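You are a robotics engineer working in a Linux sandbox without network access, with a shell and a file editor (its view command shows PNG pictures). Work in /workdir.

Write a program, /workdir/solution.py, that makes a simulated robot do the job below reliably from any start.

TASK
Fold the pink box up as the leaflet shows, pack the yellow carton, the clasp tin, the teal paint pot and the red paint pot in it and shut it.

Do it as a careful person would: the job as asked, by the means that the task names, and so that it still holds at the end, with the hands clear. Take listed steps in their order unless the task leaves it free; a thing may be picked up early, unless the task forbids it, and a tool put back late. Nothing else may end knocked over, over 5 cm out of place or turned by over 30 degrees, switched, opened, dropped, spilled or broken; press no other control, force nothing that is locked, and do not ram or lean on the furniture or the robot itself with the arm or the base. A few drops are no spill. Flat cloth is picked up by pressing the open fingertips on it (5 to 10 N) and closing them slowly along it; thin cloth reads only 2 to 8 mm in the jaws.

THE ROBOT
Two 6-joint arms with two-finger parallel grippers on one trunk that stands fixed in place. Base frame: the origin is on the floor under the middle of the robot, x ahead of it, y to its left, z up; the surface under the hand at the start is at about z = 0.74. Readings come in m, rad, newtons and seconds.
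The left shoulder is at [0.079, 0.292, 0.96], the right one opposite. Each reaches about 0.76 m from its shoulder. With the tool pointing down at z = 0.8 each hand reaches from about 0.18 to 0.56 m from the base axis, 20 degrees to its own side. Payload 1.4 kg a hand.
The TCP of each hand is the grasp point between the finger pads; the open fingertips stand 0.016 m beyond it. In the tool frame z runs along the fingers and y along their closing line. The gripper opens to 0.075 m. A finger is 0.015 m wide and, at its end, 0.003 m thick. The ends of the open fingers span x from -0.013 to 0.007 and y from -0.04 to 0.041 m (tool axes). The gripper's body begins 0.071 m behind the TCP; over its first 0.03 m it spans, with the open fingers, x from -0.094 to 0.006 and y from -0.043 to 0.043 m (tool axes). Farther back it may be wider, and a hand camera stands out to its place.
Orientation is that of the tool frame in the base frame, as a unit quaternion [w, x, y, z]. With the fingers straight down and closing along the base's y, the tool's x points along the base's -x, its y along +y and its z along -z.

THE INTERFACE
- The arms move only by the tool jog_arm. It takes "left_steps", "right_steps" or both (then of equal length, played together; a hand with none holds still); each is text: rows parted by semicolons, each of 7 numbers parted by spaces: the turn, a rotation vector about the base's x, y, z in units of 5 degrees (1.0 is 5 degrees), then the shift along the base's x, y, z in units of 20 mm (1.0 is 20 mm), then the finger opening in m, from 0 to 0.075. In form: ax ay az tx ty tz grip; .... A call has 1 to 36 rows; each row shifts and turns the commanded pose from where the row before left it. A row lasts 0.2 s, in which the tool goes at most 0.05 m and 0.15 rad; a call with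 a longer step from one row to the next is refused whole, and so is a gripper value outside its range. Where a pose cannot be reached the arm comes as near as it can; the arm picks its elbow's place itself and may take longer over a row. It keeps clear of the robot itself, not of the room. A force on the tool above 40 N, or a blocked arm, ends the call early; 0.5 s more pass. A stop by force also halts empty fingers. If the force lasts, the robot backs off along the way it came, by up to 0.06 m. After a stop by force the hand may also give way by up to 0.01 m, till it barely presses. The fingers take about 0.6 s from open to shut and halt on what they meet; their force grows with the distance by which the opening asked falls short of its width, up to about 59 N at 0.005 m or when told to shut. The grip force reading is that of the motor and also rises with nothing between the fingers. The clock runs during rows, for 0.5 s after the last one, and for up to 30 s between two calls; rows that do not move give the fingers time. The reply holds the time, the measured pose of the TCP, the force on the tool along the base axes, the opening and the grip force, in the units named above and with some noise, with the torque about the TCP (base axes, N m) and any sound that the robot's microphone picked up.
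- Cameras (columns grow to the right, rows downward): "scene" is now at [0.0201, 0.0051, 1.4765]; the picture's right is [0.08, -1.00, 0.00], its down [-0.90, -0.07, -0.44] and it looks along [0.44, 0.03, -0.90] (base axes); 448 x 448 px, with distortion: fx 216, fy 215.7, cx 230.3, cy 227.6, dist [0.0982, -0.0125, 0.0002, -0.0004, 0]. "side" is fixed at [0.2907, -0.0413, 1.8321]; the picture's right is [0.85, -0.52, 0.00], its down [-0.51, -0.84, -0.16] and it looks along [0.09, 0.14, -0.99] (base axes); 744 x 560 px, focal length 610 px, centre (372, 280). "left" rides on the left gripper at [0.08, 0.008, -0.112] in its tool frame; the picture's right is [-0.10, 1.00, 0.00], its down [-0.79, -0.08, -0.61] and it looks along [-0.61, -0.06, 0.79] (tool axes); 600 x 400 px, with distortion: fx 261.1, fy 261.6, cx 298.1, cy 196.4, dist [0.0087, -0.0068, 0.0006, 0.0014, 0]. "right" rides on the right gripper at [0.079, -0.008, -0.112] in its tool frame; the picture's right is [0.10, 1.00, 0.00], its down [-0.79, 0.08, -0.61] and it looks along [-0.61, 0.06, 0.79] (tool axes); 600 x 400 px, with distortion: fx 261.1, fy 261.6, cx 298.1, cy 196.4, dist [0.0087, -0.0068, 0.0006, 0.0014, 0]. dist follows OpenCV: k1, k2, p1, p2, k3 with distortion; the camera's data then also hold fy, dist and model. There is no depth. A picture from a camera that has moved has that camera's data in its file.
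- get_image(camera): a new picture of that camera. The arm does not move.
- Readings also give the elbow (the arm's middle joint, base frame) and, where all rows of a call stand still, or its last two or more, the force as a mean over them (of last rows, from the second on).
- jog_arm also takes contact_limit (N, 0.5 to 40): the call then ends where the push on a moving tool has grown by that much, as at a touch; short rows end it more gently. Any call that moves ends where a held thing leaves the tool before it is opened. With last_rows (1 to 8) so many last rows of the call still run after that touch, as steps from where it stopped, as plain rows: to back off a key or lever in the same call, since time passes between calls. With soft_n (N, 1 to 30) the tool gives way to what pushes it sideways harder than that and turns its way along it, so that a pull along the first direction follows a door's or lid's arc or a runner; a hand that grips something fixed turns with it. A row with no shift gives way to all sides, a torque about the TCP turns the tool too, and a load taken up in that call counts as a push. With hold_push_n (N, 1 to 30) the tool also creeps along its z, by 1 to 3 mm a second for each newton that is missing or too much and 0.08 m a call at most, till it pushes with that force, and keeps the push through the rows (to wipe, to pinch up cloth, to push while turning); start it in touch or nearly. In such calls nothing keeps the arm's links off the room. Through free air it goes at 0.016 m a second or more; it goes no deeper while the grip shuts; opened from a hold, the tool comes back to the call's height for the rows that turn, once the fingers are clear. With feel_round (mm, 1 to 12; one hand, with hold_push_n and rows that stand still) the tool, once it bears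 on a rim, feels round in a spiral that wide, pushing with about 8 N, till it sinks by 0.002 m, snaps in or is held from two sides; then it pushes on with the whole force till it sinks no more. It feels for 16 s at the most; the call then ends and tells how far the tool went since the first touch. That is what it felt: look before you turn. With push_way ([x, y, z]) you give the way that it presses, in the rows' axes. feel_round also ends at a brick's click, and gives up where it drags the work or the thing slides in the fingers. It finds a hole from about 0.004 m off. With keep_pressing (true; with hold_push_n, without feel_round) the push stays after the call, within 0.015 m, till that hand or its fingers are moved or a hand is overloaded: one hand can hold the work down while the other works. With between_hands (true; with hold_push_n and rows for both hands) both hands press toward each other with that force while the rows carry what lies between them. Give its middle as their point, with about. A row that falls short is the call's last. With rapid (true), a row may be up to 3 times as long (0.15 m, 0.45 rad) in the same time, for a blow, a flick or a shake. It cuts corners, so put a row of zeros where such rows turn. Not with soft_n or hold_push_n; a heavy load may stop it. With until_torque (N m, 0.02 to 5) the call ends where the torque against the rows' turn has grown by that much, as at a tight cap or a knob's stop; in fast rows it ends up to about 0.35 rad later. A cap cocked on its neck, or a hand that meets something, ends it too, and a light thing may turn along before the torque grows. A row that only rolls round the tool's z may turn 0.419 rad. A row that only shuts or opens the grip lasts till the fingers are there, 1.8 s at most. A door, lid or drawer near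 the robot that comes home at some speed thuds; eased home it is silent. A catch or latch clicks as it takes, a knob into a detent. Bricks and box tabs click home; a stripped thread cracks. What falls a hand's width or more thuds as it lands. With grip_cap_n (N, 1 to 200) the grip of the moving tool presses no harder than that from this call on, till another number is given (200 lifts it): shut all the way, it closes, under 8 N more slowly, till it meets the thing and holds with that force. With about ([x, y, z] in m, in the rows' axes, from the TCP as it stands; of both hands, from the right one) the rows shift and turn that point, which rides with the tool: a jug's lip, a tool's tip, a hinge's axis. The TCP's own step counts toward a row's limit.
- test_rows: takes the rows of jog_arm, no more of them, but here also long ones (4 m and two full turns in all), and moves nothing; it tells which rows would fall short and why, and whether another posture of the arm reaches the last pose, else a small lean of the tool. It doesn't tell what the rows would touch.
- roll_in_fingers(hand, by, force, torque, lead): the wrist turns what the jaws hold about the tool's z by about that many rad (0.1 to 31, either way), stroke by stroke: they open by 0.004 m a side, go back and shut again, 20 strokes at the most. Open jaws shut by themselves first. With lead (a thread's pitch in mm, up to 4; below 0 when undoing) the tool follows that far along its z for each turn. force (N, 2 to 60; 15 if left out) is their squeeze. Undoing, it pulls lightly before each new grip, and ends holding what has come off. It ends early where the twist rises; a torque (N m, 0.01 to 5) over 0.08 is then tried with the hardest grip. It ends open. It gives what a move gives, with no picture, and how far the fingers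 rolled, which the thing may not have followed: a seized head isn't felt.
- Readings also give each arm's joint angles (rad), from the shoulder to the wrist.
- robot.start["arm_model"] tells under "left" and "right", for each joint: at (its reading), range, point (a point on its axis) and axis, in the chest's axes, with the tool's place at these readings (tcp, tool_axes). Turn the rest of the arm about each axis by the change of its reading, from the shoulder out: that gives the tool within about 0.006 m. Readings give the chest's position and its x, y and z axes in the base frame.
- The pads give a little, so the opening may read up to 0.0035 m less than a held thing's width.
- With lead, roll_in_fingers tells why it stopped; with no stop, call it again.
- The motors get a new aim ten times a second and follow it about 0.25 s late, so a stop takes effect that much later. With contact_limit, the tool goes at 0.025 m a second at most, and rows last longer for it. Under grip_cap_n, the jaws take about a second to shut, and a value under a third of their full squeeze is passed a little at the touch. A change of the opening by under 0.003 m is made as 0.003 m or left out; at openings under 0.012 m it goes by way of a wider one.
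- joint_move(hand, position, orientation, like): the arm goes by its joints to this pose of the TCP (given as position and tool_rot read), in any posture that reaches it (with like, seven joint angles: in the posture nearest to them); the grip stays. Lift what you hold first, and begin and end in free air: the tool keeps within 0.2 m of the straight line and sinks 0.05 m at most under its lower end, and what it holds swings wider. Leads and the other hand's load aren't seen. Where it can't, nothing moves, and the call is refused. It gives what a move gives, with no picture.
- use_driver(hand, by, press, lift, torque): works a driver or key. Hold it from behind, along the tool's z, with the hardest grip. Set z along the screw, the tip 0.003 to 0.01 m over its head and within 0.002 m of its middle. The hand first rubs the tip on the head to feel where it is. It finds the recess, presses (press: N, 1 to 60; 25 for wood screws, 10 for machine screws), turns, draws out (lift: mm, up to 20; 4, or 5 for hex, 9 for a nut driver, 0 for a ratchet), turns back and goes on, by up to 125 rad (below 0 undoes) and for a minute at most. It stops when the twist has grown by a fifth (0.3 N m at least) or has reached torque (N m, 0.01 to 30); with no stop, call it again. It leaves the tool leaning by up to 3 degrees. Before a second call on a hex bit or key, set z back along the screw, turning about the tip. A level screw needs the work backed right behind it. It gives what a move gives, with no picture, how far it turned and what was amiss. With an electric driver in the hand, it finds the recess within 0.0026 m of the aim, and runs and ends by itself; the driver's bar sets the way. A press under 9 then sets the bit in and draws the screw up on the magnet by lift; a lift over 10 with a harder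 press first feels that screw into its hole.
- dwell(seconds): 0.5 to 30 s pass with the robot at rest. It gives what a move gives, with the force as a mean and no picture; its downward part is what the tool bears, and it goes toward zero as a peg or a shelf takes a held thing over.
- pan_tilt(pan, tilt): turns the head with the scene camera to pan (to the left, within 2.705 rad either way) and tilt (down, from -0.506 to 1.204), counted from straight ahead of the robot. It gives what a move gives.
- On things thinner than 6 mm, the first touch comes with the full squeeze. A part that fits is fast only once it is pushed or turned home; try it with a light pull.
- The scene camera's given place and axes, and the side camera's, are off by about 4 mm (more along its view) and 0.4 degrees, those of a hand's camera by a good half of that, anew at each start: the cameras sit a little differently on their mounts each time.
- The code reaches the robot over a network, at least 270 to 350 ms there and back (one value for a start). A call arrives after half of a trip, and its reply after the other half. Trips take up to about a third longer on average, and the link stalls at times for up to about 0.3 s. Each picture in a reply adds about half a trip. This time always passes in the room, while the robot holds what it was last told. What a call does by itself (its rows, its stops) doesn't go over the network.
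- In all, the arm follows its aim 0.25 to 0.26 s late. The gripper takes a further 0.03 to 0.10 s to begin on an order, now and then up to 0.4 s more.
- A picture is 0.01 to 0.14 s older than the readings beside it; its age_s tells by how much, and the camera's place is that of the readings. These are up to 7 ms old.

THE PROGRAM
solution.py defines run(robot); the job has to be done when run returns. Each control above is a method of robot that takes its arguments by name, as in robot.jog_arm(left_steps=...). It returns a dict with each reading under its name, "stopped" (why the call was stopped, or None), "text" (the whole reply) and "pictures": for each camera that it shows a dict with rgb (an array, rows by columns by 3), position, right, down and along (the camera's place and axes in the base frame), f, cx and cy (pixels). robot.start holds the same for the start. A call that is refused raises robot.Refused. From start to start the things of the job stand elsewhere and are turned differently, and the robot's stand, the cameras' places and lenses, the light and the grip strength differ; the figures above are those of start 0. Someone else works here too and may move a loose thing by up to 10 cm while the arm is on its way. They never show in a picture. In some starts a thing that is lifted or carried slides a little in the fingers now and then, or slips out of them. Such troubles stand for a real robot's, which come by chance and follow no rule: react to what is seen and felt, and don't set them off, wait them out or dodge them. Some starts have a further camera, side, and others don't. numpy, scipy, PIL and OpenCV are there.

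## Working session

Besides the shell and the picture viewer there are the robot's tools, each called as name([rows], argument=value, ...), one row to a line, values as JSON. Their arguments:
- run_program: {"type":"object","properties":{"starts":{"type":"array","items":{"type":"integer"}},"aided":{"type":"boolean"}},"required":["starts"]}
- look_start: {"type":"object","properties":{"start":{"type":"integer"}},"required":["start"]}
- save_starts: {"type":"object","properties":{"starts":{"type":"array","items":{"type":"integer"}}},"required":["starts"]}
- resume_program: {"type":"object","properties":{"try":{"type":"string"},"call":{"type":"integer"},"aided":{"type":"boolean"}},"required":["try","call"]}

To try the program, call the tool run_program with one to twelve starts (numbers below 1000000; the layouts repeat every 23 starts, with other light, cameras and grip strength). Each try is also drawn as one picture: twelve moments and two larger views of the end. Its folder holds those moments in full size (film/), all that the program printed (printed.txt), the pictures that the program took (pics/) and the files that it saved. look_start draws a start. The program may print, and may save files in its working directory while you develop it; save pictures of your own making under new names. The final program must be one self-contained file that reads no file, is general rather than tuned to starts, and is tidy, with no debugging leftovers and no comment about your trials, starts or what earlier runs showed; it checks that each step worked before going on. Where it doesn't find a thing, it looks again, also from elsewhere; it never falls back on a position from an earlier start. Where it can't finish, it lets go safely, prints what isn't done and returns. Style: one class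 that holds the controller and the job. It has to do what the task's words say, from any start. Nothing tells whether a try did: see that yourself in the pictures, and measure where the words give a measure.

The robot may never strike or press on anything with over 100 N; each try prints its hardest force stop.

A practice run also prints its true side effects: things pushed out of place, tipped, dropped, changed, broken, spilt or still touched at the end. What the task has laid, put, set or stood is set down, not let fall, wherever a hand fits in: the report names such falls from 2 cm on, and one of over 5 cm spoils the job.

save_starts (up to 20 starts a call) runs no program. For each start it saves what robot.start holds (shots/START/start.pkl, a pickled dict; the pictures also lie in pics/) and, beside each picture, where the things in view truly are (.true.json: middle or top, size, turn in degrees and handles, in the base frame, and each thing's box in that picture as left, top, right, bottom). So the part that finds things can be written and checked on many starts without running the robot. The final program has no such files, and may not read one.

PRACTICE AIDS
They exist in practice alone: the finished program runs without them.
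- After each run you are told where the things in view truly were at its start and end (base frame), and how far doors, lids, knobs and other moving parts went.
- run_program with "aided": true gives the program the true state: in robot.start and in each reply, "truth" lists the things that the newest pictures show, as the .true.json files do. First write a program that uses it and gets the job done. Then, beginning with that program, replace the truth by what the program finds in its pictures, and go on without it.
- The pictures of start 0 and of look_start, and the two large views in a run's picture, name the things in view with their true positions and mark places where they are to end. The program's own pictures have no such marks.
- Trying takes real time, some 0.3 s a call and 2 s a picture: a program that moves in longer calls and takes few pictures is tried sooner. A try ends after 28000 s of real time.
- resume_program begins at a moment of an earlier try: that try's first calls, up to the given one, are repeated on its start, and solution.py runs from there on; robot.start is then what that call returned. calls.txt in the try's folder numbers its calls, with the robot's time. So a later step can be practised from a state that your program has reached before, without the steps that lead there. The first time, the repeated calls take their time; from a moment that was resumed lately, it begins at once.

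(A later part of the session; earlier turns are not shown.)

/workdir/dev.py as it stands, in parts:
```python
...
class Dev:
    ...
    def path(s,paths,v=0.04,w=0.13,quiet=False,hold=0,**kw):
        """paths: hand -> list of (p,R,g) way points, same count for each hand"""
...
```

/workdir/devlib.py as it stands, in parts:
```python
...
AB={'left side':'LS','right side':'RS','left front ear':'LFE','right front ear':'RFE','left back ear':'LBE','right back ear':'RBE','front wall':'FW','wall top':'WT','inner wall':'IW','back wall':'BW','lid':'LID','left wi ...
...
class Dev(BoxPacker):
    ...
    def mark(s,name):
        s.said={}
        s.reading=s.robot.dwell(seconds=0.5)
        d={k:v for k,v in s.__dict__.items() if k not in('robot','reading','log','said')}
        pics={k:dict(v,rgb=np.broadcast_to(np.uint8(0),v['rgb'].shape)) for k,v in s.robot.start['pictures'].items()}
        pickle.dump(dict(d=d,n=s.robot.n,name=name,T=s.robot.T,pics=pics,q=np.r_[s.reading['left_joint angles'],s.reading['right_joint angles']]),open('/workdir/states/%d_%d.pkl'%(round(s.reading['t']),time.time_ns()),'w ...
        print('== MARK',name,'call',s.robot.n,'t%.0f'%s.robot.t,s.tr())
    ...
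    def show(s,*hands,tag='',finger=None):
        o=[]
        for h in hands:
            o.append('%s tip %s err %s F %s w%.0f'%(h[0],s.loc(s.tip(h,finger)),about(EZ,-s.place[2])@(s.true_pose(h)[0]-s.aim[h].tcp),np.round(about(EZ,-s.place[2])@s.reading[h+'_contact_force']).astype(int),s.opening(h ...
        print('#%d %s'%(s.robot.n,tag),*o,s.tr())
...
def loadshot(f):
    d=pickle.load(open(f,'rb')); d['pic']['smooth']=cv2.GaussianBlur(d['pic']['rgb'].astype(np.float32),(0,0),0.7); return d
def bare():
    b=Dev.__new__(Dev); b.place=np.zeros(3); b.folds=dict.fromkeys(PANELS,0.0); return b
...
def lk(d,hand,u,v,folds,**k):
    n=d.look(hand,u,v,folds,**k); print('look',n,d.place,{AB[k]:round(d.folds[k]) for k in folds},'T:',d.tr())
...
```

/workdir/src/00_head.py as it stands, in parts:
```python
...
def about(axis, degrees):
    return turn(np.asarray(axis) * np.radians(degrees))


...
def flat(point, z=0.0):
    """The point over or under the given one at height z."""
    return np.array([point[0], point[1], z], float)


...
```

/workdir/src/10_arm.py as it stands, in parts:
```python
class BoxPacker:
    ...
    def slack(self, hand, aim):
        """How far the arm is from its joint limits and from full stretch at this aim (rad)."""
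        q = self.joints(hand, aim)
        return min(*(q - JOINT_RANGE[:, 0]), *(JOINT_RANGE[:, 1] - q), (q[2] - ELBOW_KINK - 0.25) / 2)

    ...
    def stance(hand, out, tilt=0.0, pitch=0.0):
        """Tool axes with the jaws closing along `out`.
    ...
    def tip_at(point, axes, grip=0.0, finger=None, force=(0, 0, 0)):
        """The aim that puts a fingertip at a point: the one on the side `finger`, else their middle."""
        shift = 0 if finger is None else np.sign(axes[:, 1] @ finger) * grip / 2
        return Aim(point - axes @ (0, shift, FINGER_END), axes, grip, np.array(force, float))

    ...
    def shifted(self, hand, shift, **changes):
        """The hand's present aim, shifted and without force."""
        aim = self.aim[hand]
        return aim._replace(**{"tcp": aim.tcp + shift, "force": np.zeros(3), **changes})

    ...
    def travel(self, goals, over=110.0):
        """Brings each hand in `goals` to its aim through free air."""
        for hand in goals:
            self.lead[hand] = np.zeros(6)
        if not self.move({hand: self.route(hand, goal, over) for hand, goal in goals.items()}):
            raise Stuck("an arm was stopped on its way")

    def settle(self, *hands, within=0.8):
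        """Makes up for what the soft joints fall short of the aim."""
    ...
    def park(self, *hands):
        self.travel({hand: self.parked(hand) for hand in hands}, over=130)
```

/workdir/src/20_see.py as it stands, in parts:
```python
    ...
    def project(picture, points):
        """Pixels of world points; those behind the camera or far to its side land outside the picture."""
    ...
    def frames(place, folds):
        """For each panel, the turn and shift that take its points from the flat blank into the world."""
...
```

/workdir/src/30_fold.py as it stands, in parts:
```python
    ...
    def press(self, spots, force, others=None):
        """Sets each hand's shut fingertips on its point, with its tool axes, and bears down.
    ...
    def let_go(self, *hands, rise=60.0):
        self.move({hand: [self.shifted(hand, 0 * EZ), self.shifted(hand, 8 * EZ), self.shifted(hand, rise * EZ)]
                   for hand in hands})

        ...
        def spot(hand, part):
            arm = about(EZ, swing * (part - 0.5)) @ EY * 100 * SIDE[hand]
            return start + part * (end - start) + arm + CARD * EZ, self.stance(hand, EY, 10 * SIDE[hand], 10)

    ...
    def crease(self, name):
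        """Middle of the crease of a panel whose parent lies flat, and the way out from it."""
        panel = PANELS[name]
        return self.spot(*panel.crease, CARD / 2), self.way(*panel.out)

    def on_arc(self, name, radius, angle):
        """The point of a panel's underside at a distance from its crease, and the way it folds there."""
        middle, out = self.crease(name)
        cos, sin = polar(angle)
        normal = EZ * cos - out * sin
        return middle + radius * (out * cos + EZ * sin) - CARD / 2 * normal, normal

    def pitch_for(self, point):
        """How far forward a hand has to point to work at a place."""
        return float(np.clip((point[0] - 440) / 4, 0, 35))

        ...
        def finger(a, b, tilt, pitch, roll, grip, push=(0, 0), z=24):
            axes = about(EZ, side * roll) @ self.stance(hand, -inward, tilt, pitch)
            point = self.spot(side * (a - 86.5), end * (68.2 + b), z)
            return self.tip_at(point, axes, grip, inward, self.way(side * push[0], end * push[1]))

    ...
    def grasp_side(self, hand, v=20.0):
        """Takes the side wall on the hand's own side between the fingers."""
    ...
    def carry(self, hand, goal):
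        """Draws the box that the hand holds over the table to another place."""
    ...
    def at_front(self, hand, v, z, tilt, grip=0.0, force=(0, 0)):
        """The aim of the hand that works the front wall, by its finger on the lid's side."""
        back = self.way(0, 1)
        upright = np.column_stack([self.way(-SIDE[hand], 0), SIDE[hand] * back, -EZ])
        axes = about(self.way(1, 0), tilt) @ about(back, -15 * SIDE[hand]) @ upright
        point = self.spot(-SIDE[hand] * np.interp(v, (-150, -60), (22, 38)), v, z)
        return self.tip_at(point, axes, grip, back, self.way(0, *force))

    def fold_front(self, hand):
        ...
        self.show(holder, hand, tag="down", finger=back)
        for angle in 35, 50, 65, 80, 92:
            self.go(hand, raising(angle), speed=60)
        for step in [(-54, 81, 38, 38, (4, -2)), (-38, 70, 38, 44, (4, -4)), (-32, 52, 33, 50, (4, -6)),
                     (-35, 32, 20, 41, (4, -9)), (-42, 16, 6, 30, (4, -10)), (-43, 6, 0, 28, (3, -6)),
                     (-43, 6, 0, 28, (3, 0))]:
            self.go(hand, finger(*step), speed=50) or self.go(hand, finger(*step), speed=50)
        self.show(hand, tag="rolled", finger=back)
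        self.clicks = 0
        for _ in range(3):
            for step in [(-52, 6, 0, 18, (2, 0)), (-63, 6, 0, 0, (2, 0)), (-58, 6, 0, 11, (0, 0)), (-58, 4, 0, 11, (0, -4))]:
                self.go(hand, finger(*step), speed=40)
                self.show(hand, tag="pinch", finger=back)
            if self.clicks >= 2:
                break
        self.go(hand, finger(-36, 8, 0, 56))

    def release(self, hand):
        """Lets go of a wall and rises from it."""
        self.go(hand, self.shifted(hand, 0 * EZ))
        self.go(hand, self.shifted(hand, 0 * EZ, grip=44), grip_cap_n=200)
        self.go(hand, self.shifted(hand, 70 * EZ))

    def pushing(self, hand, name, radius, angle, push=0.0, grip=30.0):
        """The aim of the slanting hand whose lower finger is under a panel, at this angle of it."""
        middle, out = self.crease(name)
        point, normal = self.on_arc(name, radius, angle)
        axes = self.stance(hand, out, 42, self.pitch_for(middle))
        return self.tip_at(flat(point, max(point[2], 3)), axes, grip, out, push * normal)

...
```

```bash
cd /workdir; ls runs/017_start1 | head -40; cat > t1.py <<'E'
from devlib import *
import glob
ims=[]
b=bare()
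for f in sorted(glob.glob('runs/017_start1/shot_*.pkl'))[1:]:
    d=loadshot(f); p=d['pic']; b.place=d['place'].copy(); b.folds=dict.fromkeys(PANELS,0.0)
    seen,_,_,_,n=b.fit(p,camera=(15,0.06),reaches=(36,30,20,12,8,5,3,3))
    u,v=np.meshgrid(np.arange(-100,100,0.25),np.arange(-50,-85,-0.25))
    P=flat(b.place)+np.stack([u,v,u*0+2.5],-1)@about(EZ,b.place[2]).T
    px=b.project(seen,P); im=cv2.remap(p['rgb'],px.astype(np.float32),None,cv2.INTER_CUBIC)
    dist=np.linalg.norm(seen['eye']-b.spot(0,-65))
    for vv in (-60,-65,-70): im[int((-50-vv)*4),::16]=(0,0,255)
    if (im.sum(-1)>150).mean()>0.8: ims.append((dist,im))
ims.sort(key=lambda x:x[0]); print([round(x[0]) for x in ims])
Image.fromarray(np.vstack([x[1] for x in ims[:5]])).save('v/m.png')
E
python t1.py
```

```text
cal.png
calls.txt
film
film.png
moves.pkl
pics
printed.txt
shot_003.pkl
shot_005.pkl
shot_007.pkl
shot_009.pkl
shot_011.pkl
shot_013.pkl
shot_015.pkl
shot_017.pkl
shot_019.pkl
shot_022.pkl
shot_024.pkl
shot_026.pkl
shot_028.pkl
shot_030.pkl
shot_032.pkl
shot_034.pkl
shot_036.pkl
solution.py
[254, 267, 282, 295, 308, 312, 315, 342]
```

View /workdir/v/m.png

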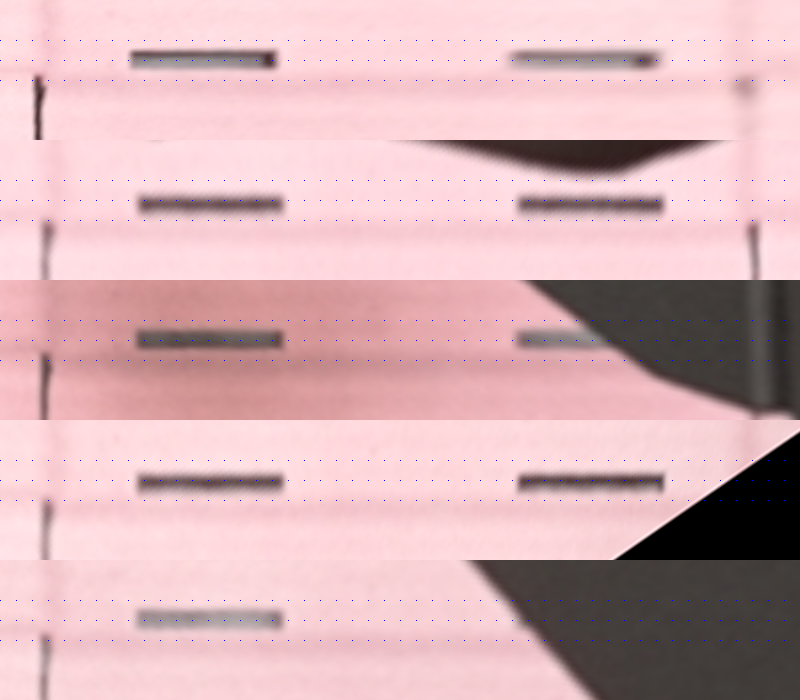

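```bash
cd /workdir; cat > solution.py <<'E'
import sys; sys.path.insert(0,'/workdir')
from devlib import *
def run(robot):
    d=Dev(robot); h='right'; back=d.way(0,1); f=lambda *a: d.at_front(h,*a)
    def sh(t):
        d.said={k:(-99 if k in('front wall','wall top','inner wall') else d.robot.T[k]['now']) for k in AB if k in d.robot.T}; d.show(h,tag=t+' G%.0f'%d.reading['right_gripper_force'],finger=back)
    d.clicks=0
    for a in (f(-43,6,0,28,(3,-3)),f(-50,10,0,20,(2,0)),f(-60,13,0,0,(0,0))):
        d.go(h,a,speed=40) or d.go(h,a,speed=40); sh('pre')
    d.settle(h); sh('settled')
    for cap in (7,12,5):
        d.go(h,f(-60,13,0,0),speed=40,grip_cap_n=cap); sh('cap%d'%cap)
        d.go(h,f(-60,10,0,0,(0,-2*cap)),speed=10); sh('down')
        d.go(h,f(-60,6,0,0,(0,-2*cap)),speed=10); sh('down')
        if d.clicks>=2: break
        d.go(h,f(-60,13,0,0,(0,cap)),speed=20); sh('up')
    d.go(h,f(-38,10,0,56),speed=40); sh('open')
E
```

```text
(no output)
```

resume_program(try="036_start1", call=226, aided=true)

```text
start 1: the program ran to its end; ended at 441 s after 10 calls; force stops 0; side effects: kit box left side is still touched; picture: runs/040_start1/film.png
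truly, at the start (base frame, m): pink box middle [0.461, 0.035, 0.741], turned -91.0 degrees; yellow carton middle [0.366, -0.161, 0.753], turned -152.0 degrees; pink box inside top [0.462, 0.035, 0.743], turned -91.0 degrees; clasp tin middle [0.68, -0.177, 0.751], turned 92.0 degrees; teal paint pot middle [0.405, 0.264, 0.756], turned -136.0 degrees; red paint pot middle [0.564, 0.198, 0.756], turned 179.0 degrees; folded t-shirt middle [0.45, -0.513, 0.771], turned -89.0 degrees; folded t-shirt middle [0.441, -0.51, 0.75], turned -91.0 degrees; pink box left front ear middle [0.367, 0.146, 0.741], turned to -0.0 degrees (shut 90.0, open 0.0); pink box inner wall middle [0.315, 0.039, 0.741], turned to 0.0 degrees (shut 90.0, open 0.0); pink box wall top middle [0.341, 0.038, 0.741], turned to -0.0 degrees (shut 90.0, open 0.0); pink box front wall middle [0.367, 0.037, 0.741], turned to -0.0 degrees (shut 90.0, open 0.0); pink box left side middle [0.464, 0.144, 0.741], turned to 0.0 degrees (shut 90.0, open 0.0); pink box right front ear middle [0.361, -0.072, 0.741], turned to -0.0 degrees (shut 90.0, open 0.0); pink box left back ear middle [0.557, 0.141, 0.741], turned to 0.0 degrees (shut 90.0, open 0.0); green clay dish middle [0.34, 0.476, 0.751], turned -90.0 degrees
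truly, at the end (base frame, m): pink box middle [0.408, 0.018, 0.741], turned -44.0 degrees; yellow carton middle [0.3, -0.346, 0.753], turned 180.0 degrees; pink box inside top [0.41, 0.019, 0.743], turned -44.0 degrees; clasp tin middle [0.458, -0.337, 0.751], turned 81.0 degrees; teal paint pot middle [0.29, 0.329, 0.756], turned -130.0 degrees; red paint pot middle [0.444, 0.353, 0.756], turned -171.0 degrees; pink box right front ear middle [0.403, -0.072, 0.765], turned to 89.6 degrees (shut 90.0, open 0.0); pink box left side middle [0.346, 0.078, 0.764], turned to 90.7 degrees (shut 90.0, open 0.0); pink box front wall middle [0.359, -0.034, 0.764], turned to 89.4 degrees (shut 90.0, open 0.0); pink box inner wall middle [0.363, -0.029, 0.765], turned to 97.7 degrees (shut 90.0, open 0.0); pink box wall top middle [0.361, -0.032, 0.787], turned to 81.3 degrees (shut 90.0, open 0.0); pink box left back ear middle [0.415, 0.112, 0.764], turned to 80.3 degrees (shut 90.0, open 0.0); pink box right side middle [0.471, -0.043, 0.764], turned to 88.9 degrees (shut 90.0, open 0.0); pink box back wall middle [0.474, 0.085, 0.742], turned to 0.3 degrees (shut 90.0, open 0.0); pink box right back ear middle [0.503, 0.026, 0.764], turned to 82.5 degrees (shut 90.0, open 0.0); pink box left lid wing middle [0.467, 0.22, 0.742], turned to 1.2 degrees (shut 90.0, open 0.0)
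truly, parts that move: pink box left front ear turns from 90 (shut) to 0 (open) degrees: -0 at the start, -0 to -0 on the way, -0 at the end; pink box inner wall turns from 90 (shut) to 0 (open) degrees: 0 at the start, 0 to 109 on the way, 97.7 at the end; pink box wall top turns from 90 (shut) to 0 (open) degrees: -0 at the start, -0 to 97.7 on the way, 81.3 at the end; pink box front wall turns from 90 (shut) to 0 (open) degrees: -0 at the start, -0 to 90.5 on the way, 89.4 at the end; pink box left side turns from 90 (shut) to 0 (open) degrees: 0 at the start, 0 to 91 on the way, 90.7 at the end; pink box right front ear turns from 90 (shut) to 0 (open) degrees: -0 at the start, -0 to 89.6 on the way, 89.6 at the end; pink box left back ear turns from 90 (shut) to 0 (open) degrees: 0 at the start, 0 to 80.3 on the way, 80.3 at the end; pink box right side turns from 90 (shut) to 0 (open) degrees: 90.3 at the start, 88.3 to 90.3 on the way, 88.9 at the end
resumed rolled # 226 dq -0.0018
#227 pre G2 r tip [ 41.3 -37.   13.5] err [3.5 6.2 7.1] F [-2 -6  5] w27 FW=90 WT=98 IW=53 | 410 18 1 y-43 t0
#228 pre G13 r tip [ 40.8 -42.5  14.6] err [3.1 6.7 4.4] F [ 1  4 -3] w21 FW=90 WT=91 IW=68 | 410 18 1 y-43 t0
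#229 pre G54 r tip [ 41.3 -57.   16.3] err [ 3.4 -1.1  3.3] F [-1 -1 -3] w8 FW=90 WT=71 IW=109 | 410 18 2 y-43 t0
#232 settled G54 r tip [ 38.  -57.2  14.2] err [ 0.1 -1.3  1.2] F [ 0 -9  9] w9 FW=90 WT=71 IW=109 | 408 18 1 y-44 t0
#233 cap7 G11 r tip [ 38.1 -56.7  14.1] err [ 0.  -1.4  1.1] F [1 1 8] w10 FW=90 WT=77 IW=103 | 408 18 1 y-44 t0
   >> #234 heard: click, click
#234 down G6 r tip [ 38.1 -57.2   5.1] err [-0.1 -2.  -4.8] F [ 0 -1 10] w10 FW=90 WT=81 IW=99 | 408 18 1 y-44 t0
#235 down G7 r tip [ 38.3 -57.2   0.5] err [ 0.2 -2.1 -5.4] F [ 0 -4 12] w10 FW=90 WT=81 IW=99 | 408 18 1 y-44 t0
#236 open G0 r tip [ 41.3 -36.5   5.9] err [ 1.7  1.2 -3.8] F [ 0  5 -2] w56 FW=89 WT=81 IW=98 | 408 18 1 y-44 t0
```

```bash
cd /workdir; python - <<'E'
s=open('src/30_fold.py').read()
old=s[s.index("        self.clicks = 0\n        for _ in range(3):"):s.index("    def release(self, hand):")]
new='''        self.latch(hand)

    def latch(self, hand):
        """Squeezes the double wall, then eases the grip and slides down it, which draws the tabs in."""
        finger, self.clicks = partial(self.at_front, hand), 0
        for squeeze in 7, 10, 5:
            for aim in finger(-50, 10, 0, 20, (2, 0)), finger(-60, 15, 0):
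                self.go(hand, aim, speed=40, grip_cap_n=200) or self.go(hand, aim, speed=40)
            self.go(hand, finger(-60, 15, 0), grip_cap_n=squeeze)
            self.show(hand, tag="eased")
            self.go(hand, finger(-60, 11, 0, 0, (0, -1.7 * squeeze)), speed=10)
            self.show(hand, tag="down")
            if self.clicks >= 2:
                break
        self.go(hand, finger(-60, 12, 0), finger(-38, 12, 0, 56), grip_cap_n=200)

    def tip_tray(self, hand, angle):
        """Tips the held tray over its back edge, so that the table starts the back wall's crease."""
        hold, edge = self.shifted(hand, 0 * EZ), self.spot(0, 71.5)

        def tipped(by):
            swing = about(self.way(1, 0), -by)
            return hold._replace(tcp=edge + swing @ (hold.tcp - edge), axes=swing @ hold.axes, force=-by / 12 * EZ)

        print("slack", self.slack(hand, tipped(angle)))
        self.go(hand, hold, grip_cap_n=200)
        for by in 15, 30, angle:
            self.go(hand, tipped(by - 8), tipped(by), speed=40)
            self.show(hand, tag=f"tipped {by}")
        self.go(hand, *map(tipped, np.linspace(angle, 0, 7)), speed=60)
        self.show(hand, tag="back")

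'''
s=s.replace(old,new); open('src/30_fold.py','w').write(s)
E
cat > solution.py <<'E'
import sys; sys.path.insert(0,'/workdir')
from devlib import *
def run(robot):
    d=Dev(robot); h='right'; d.clicks=0
    d.go(h,d.at_front(h,-43,6,0,28,(3,-3)),speed=40)
    d.latch(h); d.let_go(h,rise=90)
    d.folds.update({k:90 for k in PANELS if 'front ear' in k or 'side' in k or k in('front wall',)}); d.folds.update({'wall top':82,'inner wall':98,'left back ear':81,'right back ear':81})
    d.park('right'); d.mark('latched')
    d.tip_tray('left',48)
    d.carry('left',(335,10,-90)); d.release('left'); d.park('left')
    d.folds['back wall']=12
    lk(d,'right',0,40,{'back wall':8,'lid':3}); d.mark('hover')
E
```

```text
(no output)
```

resume_program(try="036_start1", call=226, aided=true)

```text
start 1: the program ran to its end; ended at 472 s after 25 calls; force stops 0; side effects: none; picture: runs/041_start1/film.png
truly, at the start (base frame, m): pink box middle [0.461, 0.035, 0.741], turned -91.0 degrees; yellow carton middle [0.366, -0.161, 0.753], turned -152.0 degrees; pink box inside top [0.462, 0.035, 0.743], turned -91.0 degrees; clasp tin middle [0.68, -0.177, 0.751], turned 92.0 degrees; teal paint pot middle [0.405, 0.264, 0.756], turned -136.0 degrees; red paint pot middle [0.564, 0.198, 0.756], turned 179.0 degrees; folded t-shirt middle [0.45, -0.513, 0.771], turned -89.0 degrees; folded t-shirt middle [0.441, -0.51, 0.75], turned -91.0 degrees; pink box left front ear middle [0.367, 0.146, 0.741], turned to -0.0 degrees (shut 90.0, open 0.0); pink box inner wall middle [0.315, 0.039, 0.741], turned to 0.0 degrees (shut 90.0, open 0.0); pink box wall top middle [0.341, 0.038, 0.741], turned to -0.0 degrees (shut 90.0, open 0.0); pink box front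 wall middle [0.367, 0.037, 0.741], turned to -0.0 degrees (shut 90.0, open 0.0); pink box left side middle [0.464, 0.144, 0.741], turned to 0.0 degrees (shut 90.0, open 0.0); pink box right front ear middle [0.361, -0.072, 0.741], turned to -0.0 degrees (shut 90.0, open 0.0); pink box left back ear middle [0.557, 0.141, 0.741], turned to 0.0 degrees (shut 90.0, open 0.0); green clay dish middle [0.34, 0.476, 0.751], turned -90.0 degrees
truly, at the end (base frame, m): pink box middle [0.334, 0.011, 0.741], turned -90.0 degrees; yellow carton middle [0.3, -0.346, 0.753], turned 180.0 degrees; pink box inside top [0.335, 0.011, 0.743], turned -90.0 degrees; clasp tin middle [0.458, -0.337, 0.751], turned 81.0 degrees; teal paint pot middle [0.29, 0.329, 0.756], turned -130.0 degrees; red paint pot middle [0.444, 0.353, 0.756], turned -171.0 degrees; pink box right back ear middle [0.405, -0.051, 0.764], turned to 82.3 degrees (shut 90.0, open 0.0); pink box left back ear middle [0.406, 0.073, 0.764], turned to 80.2 degrees (shut 90.0, open 0.0); pink box wall top middle [0.265, 0.011, 0.787], turned to 79.8 degrees (shut 90.0, open 0.0); pink box back wall middle [0.427, 0.011, 0.747], turned to 15.3 degrees (shut 90.0, open 0.0); pink box left side middle [0.334, 0.098, 0.764], turned to 89.7 degrees (shut 90.0, open 0.0); pink box right side middle [0.334, -0.076, 0.764], turned to 88.7 degrees (shut 90.0, open 0.0); pink box inner wall middle [0.269, 0.011, 0.766], turned to 99.2 degrees (shut 90.0, open 0.0); pink box front wall middle [0.262, 0.011, 0.764], turned to 89.4 degrees (shut 90.0, open 0.0); pink box lid middle [0.513, 0.011, 0.771], turned to -0.2 degrees (shut 90.0, open 0.0); pink box left lid wing middle [0.516, 0.11, 0.772], turned to 1.2 degrees (shut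 90.0, open 0.0)
truly, parts that move: pink box left front ear turns from 90 (shut) to 0 (open) degrees: -0 at the start, -0 to -0 on the way, -0 at the end; pink box inner wall turns from 90 (shut) to 0 (open) degrees: 0 at the start, 0 to 108.1 on the way, 99.2 at the end; pink box wall top turns from 90 (shut) to 0 (open) degrees: -0 at the start, -0 to 97.7 on the way, 79.8 at the end; pink box front wall turns from 90 (shut) to 0 (open) degrees: -0 at the start, -0 to 90 on the way, 89.4 at the end; pink box left side turns from 90 (shut) to 0 (open) degrees: 0 at the start, 0 to 91.3 on the way, 89.7 at the end; pink box right front ear turns from 90 (shut) to 0 (open) degrees: -0 at the start, -0 to -0 on the way, -0 at the end; pink box left back ear turns from 90 (shut) to 0 (open) degrees: 0 at the start, 0 to 85.3 on the way, 80.2 at the end; pink box right side turns from 90 (shut) to 0 (open) degrees: 90.3 at the start, 88.4 to 90.3 on the way, 88.7 at the end
resumed rolled # 226 dq -0.0018
   >> #228 stopped in row 1 (right hand): the held thing left the tool; the commanded pose is now the measured one
#231 eased r tip [ 39.7 -61.8  15.9] err [ 1.5 -1.6  0.9] F [ 0 -3 -1] w9 LS=91 RS=88 LBE=80 RBE=82 FW=90 WT=74 IW=106 | 409 17 3 y-44 t1
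   >> #232 heard: click, click
#232 down r tip [ 39.8 -62.7  10. ] err [ 1.7 -2.6 -1. ] F [-1 -1 12] w9 WT=80 IW=100 | 409 18 2 y-44 t0
== MARK latched call 236 t446 LS=91 RS=89 LBE=80 RBE=82 FW=90 WT=80 IW=99 | 409 18 1 y-44 t0
slack 0.08231166590364225
#238 tipped 15 l tip [-87.6  25.   30.8] err [-0.9 -0.3  4. ] F [-5 -3  1] w2 BW=9 LID=7 | 409 13 27 y-44 t16
#239 tipped 30 l tip [-86.6  33.5  42.2] err [-0.1 -0.3  4.3] F [-4 -3  3] w2 BW=24 | 416 18 45 y-44 t31
#240 tipped 48 l tip [-87.   47.5  48.7] err [-0.6  0.   1.1] F [-5 -5  4] w2 LS=89 LBE=85 RBE=85 BW=46 LID=3 | 424 27 58 y-46 t49
#241 back l tip [-88.5  17.5  19.2] err [-1.9 -2.2  5.2] F [ 5  2 -2] w2 LBE=80 RBE=82 BW=16 LID=-0 | 403 11 7 y-44 t2
#244 carried l tip [-87.3  19.2  14.2] err [-0.8 -0.7  0.2] F [ 3  4 -2] w2  | 334 11 4 y-90 t1
look 91 [330.2  11.3 -90. ] {'BW': 14, 'LID': 2} T:  | 334 11 1 y-90 t0
== MARK hover call 251 t471 LS=90 RS=89 LBE=80 RBE=82 FW=89 WT=80 IW=99 BW=15 | 334 11 1 y-90 t0
```

```bash
cd /workdir; python - <<'E'
s=open('src/30_fold.py').read()
old=s[s.index("    def pushing(self, hand, name, radius"):]
new='''    def on_lid(self, u, v, wall, lid=0.0):
        """A point of the lid's inner face when the back wall and the lid are folded this far."""
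        axes, shift = (part[list(PANELS).index("lid")]
                       for part in self.frames(self.place, {**self.folds, "back wall": wall, "lid": lid}))
        return shift + axes @ (u, v, CARD / 2)

    def fold_lid_part(self, hand, name, goal, stand):
        """Folds a wing or the flap: a finger goes under the hovering lid, which the other hand then holds down."""
        holder, (middle, out) = OTHER[hand], self.crease(name)
        axes, hover = self.stance(hand, out, 42, self.pitch_for(middle)), self.folds["back wall"]
        holding = self.stance(holder, -out, 20, 10 + self.pitch_for(middle))

        def pushing(angle, push=0.0, radius=26.0):
            point, normal = self.on_arc(name, radius, angle)
            return self.tip_at(flat(point, max(point[2], 5)), axes, force=push * normal)

        def pressing(wall, force=0.0):
            return self.tip_at(self.on_lid(*stand, wall), holding, force=-force * EZ)

        self.travel({hand: pushing(0, radius=66), holder: pressing(hover + 10)})
        self.settle(hand, holder, within=1.5)
        self.go(hand, pushing(0), speed=80)
        self.show(hand, tag="under")
        self.go(holder, *map(pressing, np.linspace(hover, 0, 4)), pressing(0, 22), speed=40)
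        self.show(holder, tag="pressed")
        for angles in (15, 30, 45), (60, 75, 90), (105, 120, 135), (145, goal):
            self.go(hand, *(pushing(angle, 2 + angle / 25) for angle in angles), speed=40)
            self.show(hand, tag=f"{angles}")
        for _ in range(2):
            offset = self.tip(hand) - middle
            reached = np.degrees(np.arctan2(offset[2], offset @ out) % (2 * np.pi) + CARD / 2 / np.linalg.norm(offset))
            print("reached", reached)
            if reached > goal - 3:
                break
            self.settle(hand)
            self.show(hand, tag="more")
        self.go(hand, *(pushing(angle, radius=30) for angle in np.arange(goal - 15, 60, -15)), speed=60)
        self.go(holder, pressing(0), pressing(hover / 2), pressing(hover + 5), speed=80)
        self.let_go(*SIDE)
        self.folds[name] = 0.665 * (goal - 23)
'''
s=s.replace(old,new); open('src/30_fold.py','w').write(s)
E
cat > solution.py <<'E'
import sys; sys.path.insert(0,'/workdir')
from devlib import *
def run(robot):
    d=Dev(robot)
    for h,g in (('right',150),('left',160)):
        d.fold_lid_part(h,h+' wing',g,(-12*SIDE[h],185)); d.park(OTHER[h]); lk(d,h,0,90,{h+' wing':10,'back wall':3})
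    d.mark('wings')
    d.grasp_side('left'); d.carry('left',(385,110,-180)); d.release('left'); d.park('left'); lk(d,'right',0,120,{'back wall':3}); d.mark('turned')
E
```

```text
(no output)
```

resume_program(try="041_start1", call=251, aided=true)

```text
start 1: the program ran to its end; ended at 561 s after 49 calls; force stops 0; side effects: none; picture: runs/042_start1/film.png
truly, at the start (base frame, m): pink box middle [0.461, 0.035, 0.741], turned -91.0 degrees; yellow carton middle [0.366, -0.161, 0.753], turned -152.0 degrees; pink box inside top [0.462, 0.035, 0.743], turned -91.0 degrees; clasp tin middle [0.68, -0.177, 0.751], turned 92.0 degrees; teal paint pot middle [0.405, 0.264, 0.756], turned -136.0 degrees; red paint pot middle [0.564, 0.198, 0.756], turned 179.0 degrees; folded t-shirt middle [0.45, -0.513, 0.771], turned -89.0 degrees; folded t-shirt middle [0.441, -0.51, 0.75], turned -91.0 degrees; pink box left front ear middle [0.367, 0.146, 0.741], turned to -0.0 degrees (shut 90.0, open 0.0); pink box inner wall middle [0.315, 0.039, 0.741], turned to 0.0 degrees (shut 90.0, open 0.0); pink box wall top middle [0.341, 0.038, 0.741], turned to -0.0 degrees (shut 90.0, open 0.0); pink box front wall middle [0.367, 0.037, 0.741], turned to -0.0 degrees (shut 90.0, open 0.0); pink box left side middle [0.464, 0.144, 0.741], turned to 0.0 degrees (shut 90.0, open 0.0); pink box right front ear middle [0.361, -0.072, 0.741], turned to -0.0 degrees (shut 90.0, open 0.0); pink box left back ear middle [0.557, 0.141, 0.741], turned to 0.0 degrees (shut 90.0, open 0.0); green clay dish middle [0.34, 0.476, 0.751], turned -90.0 degrees
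truly, at the end (base frame, m): pink box middle [0.387, 0.11, 0.741], turned -180.0 degrees; yellow carton middle [0.3, -0.346, 0.753], turned 180.0 degrees; pink box inside top [0.387, 0.108, 0.743], turned -180.0 degrees; clasp tin middle [0.458, -0.337, 0.751], turned 81.0 degrees; teal paint pot middle [0.29, 0.329, 0.756], turned -130.0 degrees; red paint pot middle [0.444, 0.353, 0.756], turned -171.0 degrees; pink box lid middle [0.388, -0.071, 0.765], turned to -0.5 degrees (shut 90.0, open 0.0); pink box back wall middle [0.387, 0.016, 0.746], turned to 12.7 degrees (shut 90.0, open 0.0); pink box right back ear middle [0.326, 0.038, 0.765], turned to 82.2 degrees (shut 90.0, open 0.0); pink box left back ear middle [0.449, 0.038, 0.764], turned to 80.2 degrees (shut 90.0, open 0.0); pink box left lid wing middle [0.472, -0.07, 0.782], turned to 83.5 degrees (shut 90.0, open 0.0); pink box right lid wing middle [0.301, -0.07, 0.782], turned to 73.6 degrees (shut 90.0, open 0.0); pink box lid flap middle [0.388, -0.153, 0.783], turned to 0.5 degrees (shut 90.0, open 0.0); pink box right side middle [0.3, 0.11, 0.764], turned to 88.6 degrees (shut 90.0, open 0.0); pink box left side middle [0.474, 0.11, 0.764], turned to 90.5 degrees (shut 90.0, open 0.0); pink box wall top middle [0.387, 0.178, 0.787], turned to 79.8 degrees (shut 90.0, open 0.0)
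truly, parts that move: pink box left front ear turns from 90 (shut) to 0 (open) degrees: -0 at the start, -0 to -0 on the way, -0 at the end; pink box inner wall turns from 90 (shut) to 0 (open) degrees: 0 at the start, 0 to 108.1 on the way, 99.1 at the end; pink box wall top turns from 90 (shut) to 0 (open) degrees: -0 at the start, -0 to 97.7 on the way, 79.8 at the end; pink box front wall turns from 90 (shut) to 0 (open) degrees: -0 at the start, -0 to 90 on the way, 89.4 at the end; pink box left side turns from 90 (shut) to 0 (open) degrees: 0 at the start, 0 to 91.3 on the way, 90.5 at the end; pink box right front ear turns from 90 (shut) to 0 (open) degrees: -0 at the start, -0 to -0 on the way, -0 at the end; pink box left back ear turns from 90 (shut) to 0 (open) degrees: 0 at the start, 0 to 85.3 on the way, 80.2 at the end; pink box right side turns from 90 (shut) to 0 (open) degrees: 90.3 at the start, 88.4 to 90.3 on the way, 88.6 at the end
resumed hover # 251 dq -0.0018
#256 under r tip [106.3 181.4   5.4] err [-1.7 -1.6  0.4] F [ 0 -5  3] w0 LS=90 RS=89 LBE=80 RBE=82 IW=99 BW=15 | 332 13 1 y-89 t0
#257 pressed l tip [  9.  179.2  -2.9] err [-2.8 -5.6 -5.2] F [-2 -2 23] w0 BW=13 RW=15 | 335 20 18 y-91 t13
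#258 (15, 30, 45) r tip [104.6 181.1  13.9] err [ 3.  -2.  -4.6] F [ 3  5 -6] w0 RW=36 | 335 20 18 y-91 t13
#259 (60, 75, 90) r tip [ 84.8 180.6  24. ] err [ 1.4 -2.5 -3.2] F [ 6 -2  0] w0 RW=76 | 335 20 18 y-91 t13
#260 (105, 120, 135) r tip [ 68.6 177.4  15.4] err [ 3.8 -5.5 -4.9] F [ 6 -2  5] w0 RW=121 | 335 20 18 y-91 t13
#261 (145, 150) r tip [ 63.  177.5   9.8] err [ 2.7 -5.3 -5.3] F [ 3 -2  5] w0 RW=144 | 335 20 18 y-91 t13
reached 159.0275856813262
look 99 [330.7  20.1 -90.8] {'RW': 80, 'BW': 13} T: RW=74 | 333 21 1 y-91 t0
#272 under l tip [-106.6  182.7    5. ] err [ 1.3 -0.2 -0.1] F [-1 -1 -1] w0  | 332 19 1 y-91 t0
#273 pressed r tip [-10.  176.9  -3.7] err [ 2.1 -7.9 -6.1] F [ 1 -2 20] w0 LW=15 | 334 18 17 y-91 t13
#274 (15, 30, 45) l tip [-105.9  183.8   12.6] err [-4.3  0.8 -5.9] F [-5 -2 -4] w0 LW=35 | 334 18 17 y-91 t13
#275 (60, 75, 90) l tip [-83.3 183.5  24.5] err [ 0.   0.5 -2.6] F [-5 -6 -1] w0 LW=82 | 334 18 17 y-91 t13
#276 (105, 120, 135) l tip [-64.8 182.1  17.2] err [-0.2 -0.8 -3.3] F [-5 -6  5] w0 LW=130 | 334 18 17 y-91 t13
#277 (145, 160) l tip [-58.2 181.9   7.4] err [-0.2 -1.1 -3.9] F [-1 -5  7] w0 LW=162 | 334 18 17 y-91 t13
reached 168.3895815275868
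look 104 [328.1  16.3 -91.1] {'LW': 89, 'BW': 12} T: LW=84 | 332 18 1 y-91 t0
== MARK wings call 284 t531 LS=90 RS=89 LBE=80 RBE=82 WT=80 IW=99 BW=13 LW=84 RW=74 | 332 18 1 y-91 t0
#289 grasp l tip [-87.3  21.6  15.2] err [-0.8  1.5  1.2] F [0 0 0] w2  | 332 18 2 y-91 t0
#293 carried l tip [-87.8  19.9  14.5] err [-1.3 -0.1  0.5] F [-5  3  7] w2  | 387 110 2 y-180 t0
look 160 [ 384.4  111.1 -179.6] {'BW': 11} T:  | 387 110 1 y-180 t0
== MARK turned call 300 t560 LS=90 RS=89 LBE=80 RBE=82 WT=80 BW=13 LW=84 RW=74 | 387 110 1 y-180 t0
```

```bash
cd /workdir; cat >> src/30_fold.py <<'E'

    def closing(self, hand, wall, lid, along, force=0.0, lean=42.0):
        """The aim that puts the shut fingertips on the outside of the lid, this far along from its crease."""
        inner = self.on_lid(0, 116.6 + along, wall, lid)
        normal = self.way(0, -np.sin(np.radians(wall + lid)), np.cos(np.radians(wall + lid)))
        point = inner - (CARD + 2) * normal
        return self.tip_at(flat(point, max(point[2], 5)), self.stance(hand, self.way(0, 1), lean, 12), force=force * normal)
E
cat > solution.py <<'E'
import sys; sys.path.insert(0,'/workdir')
from devlib import *
def run(robot):
    d=Dev(robot); d.folds['back wall']=12.5; d.place=np.array([386.5,110,-180])
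    d.fold_lid_part('right','flap',175,(0,185)); d.mark('flap')
    h='right'; back=d.way(0,1)
    d.press({'left':(d.spot(0,-69.5,47.5),d.stance('left',-back,35,10))},10,{h:d.closing(h,0,0,175)})
    d.show('left',tag='held')
    d.go(h,d.closing(h,0,0,128),speed=80)
    for w,l,s,f,lean in [(20,5,126,.5,42),(30,15,124,1,42),(42,28,120,1,42),(55,45,112,1.5,42),(65,55,110,1.5,42),(73,62,110,1.5,40),(78,67,110,1.5,38),(79,76,110,1.5,35),(80,84,110,2,35),(83,88,110,2,35),(88,90,110,3,35),(90,90,110,8,35)]:
        d.go(h,d.closing(h,w,l,s,f,lean),speed=60); d.show(h,tag='%d %d'%(w,l))
    d.let_go('left'); d.show(h,tag='left off')
    d.go(h,d.shifted(h,0*EZ),d.shifted(h,10*EZ),speed=30); d.show(h,tag='eased')
    d.go(h,d.shifted(h,20*EZ),speed=30); d.show(h,tag='eased')
    d.go(h,d.shifted(h,60*EZ+40*back),speed=60); d.show(h,tag='off')
    d.mark('closed')
E
```

```text
(no output)
```

resume_program(try="042_start1", call=300, aided=true)

```text
start 1: the program ran to its end; ended at 621 s after 35 calls; force stops 3, the hardest at 44 N; side effects: none; picture: runs/043_start1/film.png
truly, at the start (base frame, m): pink box middle [0.461, 0.035, 0.741], turned -91.0 degrees; yellow carton middle [0.366, -0.161, 0.753], turned -152.0 degrees; pink box inside top [0.462, 0.035, 0.743], turned -91.0 degrees; clasp tin middle [0.68, -0.177, 0.751], turned 92.0 degrees; teal paint pot middle [0.405, 0.264, 0.756], turned -136.0 degrees; red paint pot middle [0.564, 0.198, 0.756], turned 179.0 degrees; folded t-shirt middle [0.45, -0.513, 0.771], turned -89.0 degrees; folded t-shirt middle [0.441, -0.51, 0.75], turned -91.0 degrees; pink box left front ear middle [0.367, 0.146, 0.741], turned to -0.0 degrees (shut 90.0, open 0.0); pink box inner wall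 middle [0.315, 0.039, 0.741], turned to 0.0 degrees (shut 90.0, open 0.0); pink box wall top middle [0.341, 0.038, 0.741], turned to -0.0 degrees (shut 90.0, open 0.0); pink box front wall middle [0.367, 0.037, 0.741], turned to -0.0 degrees (shut 90.0, open 0.0); pink box left side middle [0.464, 0.144, 0.741], turned to 0.0 degrees (shut 90.0, open 0.0); pink box right front ear middle [0.361, -0.072, 0.741], turned to -0.0 degrees (shut 90.0, open 0.0); pink box left back ear middle [0.557, 0.141, 0.741], turned to 0.0 degrees (shut 90.0, open 0.0); green clay dish middle [0.34, 0.476, 0.751], turned -90.0 degrees
truly, at the end (base frame, m): pink box middle [0.392, 0.272, 0.741], turned 173.0 degrees; yellow carton middle [0.3, -0.346, 0.753], turned 180.0 degrees; pink box inside top [0.392, 0.271, 0.743], turned 173.0 degrees; clasp tin middle [0.458, -0.337, 0.751], turned 81.0 degrees; teal paint pot middle [0.29, 0.33, 0.756], turned -129.0 degrees; red paint pot middle [0.445, 0.357, 0.756], turned -169.0 degrees; pink box lid flap middle [0.376, 0.139, 0.906], turned to 84.9 degrees (shut 90.0, open 0.0); pink box lid middle [0.377, 0.147, 0.836], turned to 21.5 degrees (shut 90.0, open 0.0); pink box back wall middle [0.382, 0.186, 0.758], turned to 47.0 degrees (shut 90.0, open 0.0); pink box left lid wing middle [0.462, 0.151, 0.845], turned to 83.5 degrees (shut 90.0, open 0.0); pink box left back ear middle [0.445, 0.195, 0.764], turned to 85.5 degrees (shut 90.0, open 0.0); pink box right back ear middle [0.323, 0.21, 0.764], turned to 85.4 degrees (shut 90.0, open 0.0); pink box right lid wing middle [0.292, 0.171, 0.845], turned to 72.2 degrees (shut 90.0, open 0.0); pink box wall top middle [0.4, 0.34, 0.787], turned to 84.3 degrees (shut 90.0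, open 0.0); pink box left side middle [0.479, 0.262, 0.764], turned to 88.9 degrees (shut 90.0, open 0.0); pink box right side middle [0.306, 0.283, 0.764], turned to 88.8 degrees (shut 90.0, open 0.0)
truly, parts that move: pink box left front ear turns from 90 (shut) to 0 (open) degrees: -0 at the start, -0 to -0 on the way, -0 at the end; pink box inner wall turns from 90 (shut) to 0 (open) degrees: 0 at the start, 0 to 99.2 on the way, 94.7 at the end; pink box wall top turns from 90 (shut) to 0 (open) degrees: -0 at the start, -0 to 84.4 on the way, 84.3 at the end; pink box front wall turns from 90 (shut) to 0 (open) degrees: -0 at the start, -0 to 90.6 on the way, 89.4 at the end; pink box left side turns from 90 (shut) to 0 (open) degrees: 0 at the start, 0 to 90.5 on the way, 88.9 at the end; pink box right front ear turns from 90 (shut) to 0 (open) degrees: -0 at the start, -0 to -0 on the way, -0 at the end; pink box left back ear turns from 90 (shut) to 0 (open) degrees: 0 at the start, 0 to 102.2 on the way, 85.5 at the end; pink box right back ear turns from 90 (shut) to 0 (open) degrees: 82.3 at the start, 82.2 to 103.8 on the way, 85.4 at the end
 WT=80 BW=13 LW=84 RW=74 FL=84 | 386 112 1 y-180 t0
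#317 held l tip [  2.  -71.3  44.7] err [ 1.9 -1.7 -2.7] F [ 4  0 10] w0  | 386 112 1 y-180 t0
#319 20 5 r tip [  0.6 230.2  65.4] err [ 0.6  0.7 -1.5] F [-4  0 -3] w0 LID=3 | 386 112 2 y-180 t0
#320 30 15 r tip [  0.6 199.4 108.4] err [ 0.4 -1.1 -0.7] F [-1  1 -3] w0 LS=89 BW=36 LID=7 | 386 112 3 y-180 t1
#321 42 28 r tip [  0.2 149.1 140.7] err [ 0.1 -0.  -2.3] F [ 0  1 -4] w0 BW=51 LID=10 | 386 112 4 y-180 t2
#322 55 45 r tip [ -0.4  79.3 149.7] err [-0.4 -1.8  0.7] F [5 6 0] w0 BW=79 | 387 112 4 y-180 t2
#323 65 55 r tip [  2.   40.  139.9] err [1.9 1.6 1. ] F [4 5 1] w0 BW=91 LID=16 | 387 112 4 y-180 t2
#324 73 62 r tip [  1.7  10.1 123.6] err [ 1.6  0.8 -0.7] F [5 7 1] w0 LID=37 | 387 112 5 y-180 t3
#325 78 67 r tip [  2.4  -4.7 117.7] err [2.1 2.9 6.5] F [ 2 13 12] w0 LID=43 | 387 112 8 y-180 t6
#326 79 76 r tip [  2.9 -39.8 127.7] err [  2.3 -19.8  31.4] F [ 3 12 23] w0 RBE=99 | 387 118 28 y-179 t22
#327 80 84 r tip [  3.1 -61.7 125.8] err [  2.2 -33.6  44.5] F [ 6  9 24] w0 RBE=104 WT=84 IW=95 FL=130 | 388 123 40 y-179 t33
   >> #328 stopped in row 2 (right hand): the force on the tool passed its limit at 42 N (the readings are from after the stop); the commanded pose is now the measured one
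#328 83 88 r tip [  3.7 -72.8 140.8] err [0. 0. 0.] F [2 5 6] w0 RBE=98 | 388 123 42 y-179 t34
   >> #329 stopped in row 8 (right hand): the force on the tool passed its limit at 44 N (the readings are from after the stop); the commanded pose is now the measured one
#329 88 90 r tip [  4.2 -84.6 140. ] err [0. 0. 0.] F [2 7 8] w0 LBE=102 RBE=102 FL=119 | 388 126 47 y-179 t40
   >> #330 stopped in row 8 (right hand): the force on the tool passed its limit at 40 N (the readings are from after the stop); the commanded pose is now the measured one
#330 90 90 r tip [  4.3 -94.3 138.7] err [0. 0. 0.] F [3 9 8] w0 LBE=97 RBE=97 FL=108 | 389 124 53 y-179 t47
#331 left off r tip [  5.2 -90.3 129.8] err [ 0.9  3.7 -8.4] F [1 3 4] w0 BW=83 LID=33 FL=129 | 388 238 1 y178 t0
#332 eased r tip [  5.7 -87.9 131.5] err [  1.6   5.9 -16.5] F [-4  0 -1] w0  | 388 238 1 y178 t0
#333 eased r tip [  7.8 -86.8 147.8] err [  3.5   6.8 -20. ] F [ 0  1 -3] w0 LBE=89 BW=79 FL=117 | 388 239 1 y177 t0
#334 off r tip [  9.4 -47.4 209.1] err [  5.2   6.3 -18.8] F [-5 -5  1] w0 LBE=86 RBE=85 BW=47 LID=22 FL=85 | 392 272 1 y173 t0
== MARK closed call 335 t621 LS=89 RS=89 LBE=86 RBE=85 WT=84 BW=47 LID=22 LW=84 RW=72 FL=85 | 392 272 1 y173 t0
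```

```bash
cd /workdir; head -12 runs/043_start1/printed.txt; python mont.py -r 043 -p '*' -c 3 2>&1 | tail -1; ls runs/043_start1/film
```

```text
resumed turned # 300 dq -0.0018
#304 under r tip [ -0.2 276.2   6.2] err [-0.2  0.2  1.2] F [-3  1 -4] w0 LS=90 RS=89 LBE=80 RBE=82 IW=99 BW=13 LW=84 RW=74 | 387 110 1 y-180 t0
#305 pressed l tip [ -0.3 179.7  -0.7] err [-0.3 -5.  -3.1] F [ 0 -1 20] w0 FL=23 | 386 110 17 y-180 t13
#306 (15, 30, 45) r tip [ -0.3 271.6  15.7] err [-0.2  2.  -2.8] F [-4  2 -6] w0 FL=47 | 386 110 17 y-180 t13
#307 (60, 75, 90) r tip [ -0.3 253.4  25.5] err [-0.3  2.  -1.6] F [-4  4 -2] w0 FL=83 | 386 110 17 y-180 t13
#308 (105, 120, 135) r tip [  1.  234.6  20.2] err [ 1.   2.  -0.2] F [-1  4  4] w0 FL=123 | 386 110 17 y-180 t13
#309 (145, 175) r tip [  0.9 226.4   4.5] err [ 0.8  2.  -0.4] F [2 0 6] w0 FL=164 | 386 110 17 y-180 t13
reached 175.23486481990847
== MARK flap call 313 t583 LS=90 RS=89 LBE=80 RBE=82 WT=80 BW=13 LW=84 RW=74 FL=84 | 386 112 1 y-180 t0
#317 held l tip [  2.  -71.3  44.7] err [ 1.9 -1.7 -2.7] F [ 4  0 10] w0  | 386 112 1 y-180 t0
#319 20 5 r tip [  0.6 230.2  65.4] err [ 0.6  0.7 -1.5] F [-4  0 -3] w0 LID=3 | 386 112 2 y-180 t0
#320 30 15 r tip [  0.6 199.4 108.4] err [ 0.4 -1.1 -0.7] F [-1  1 -3] w0 LS=89 BW=36 LID=7 | 386 112 3 y-180 t1
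ValueError: cannot write empty image
00_470s.png
01_497s.png
02_497s.png
03_527s.png
04_527s.png
05_555s.png
06_555s.png
07_586s.png
08_586s.png
09_617s.png
10_617s.png
11_621s.png
```

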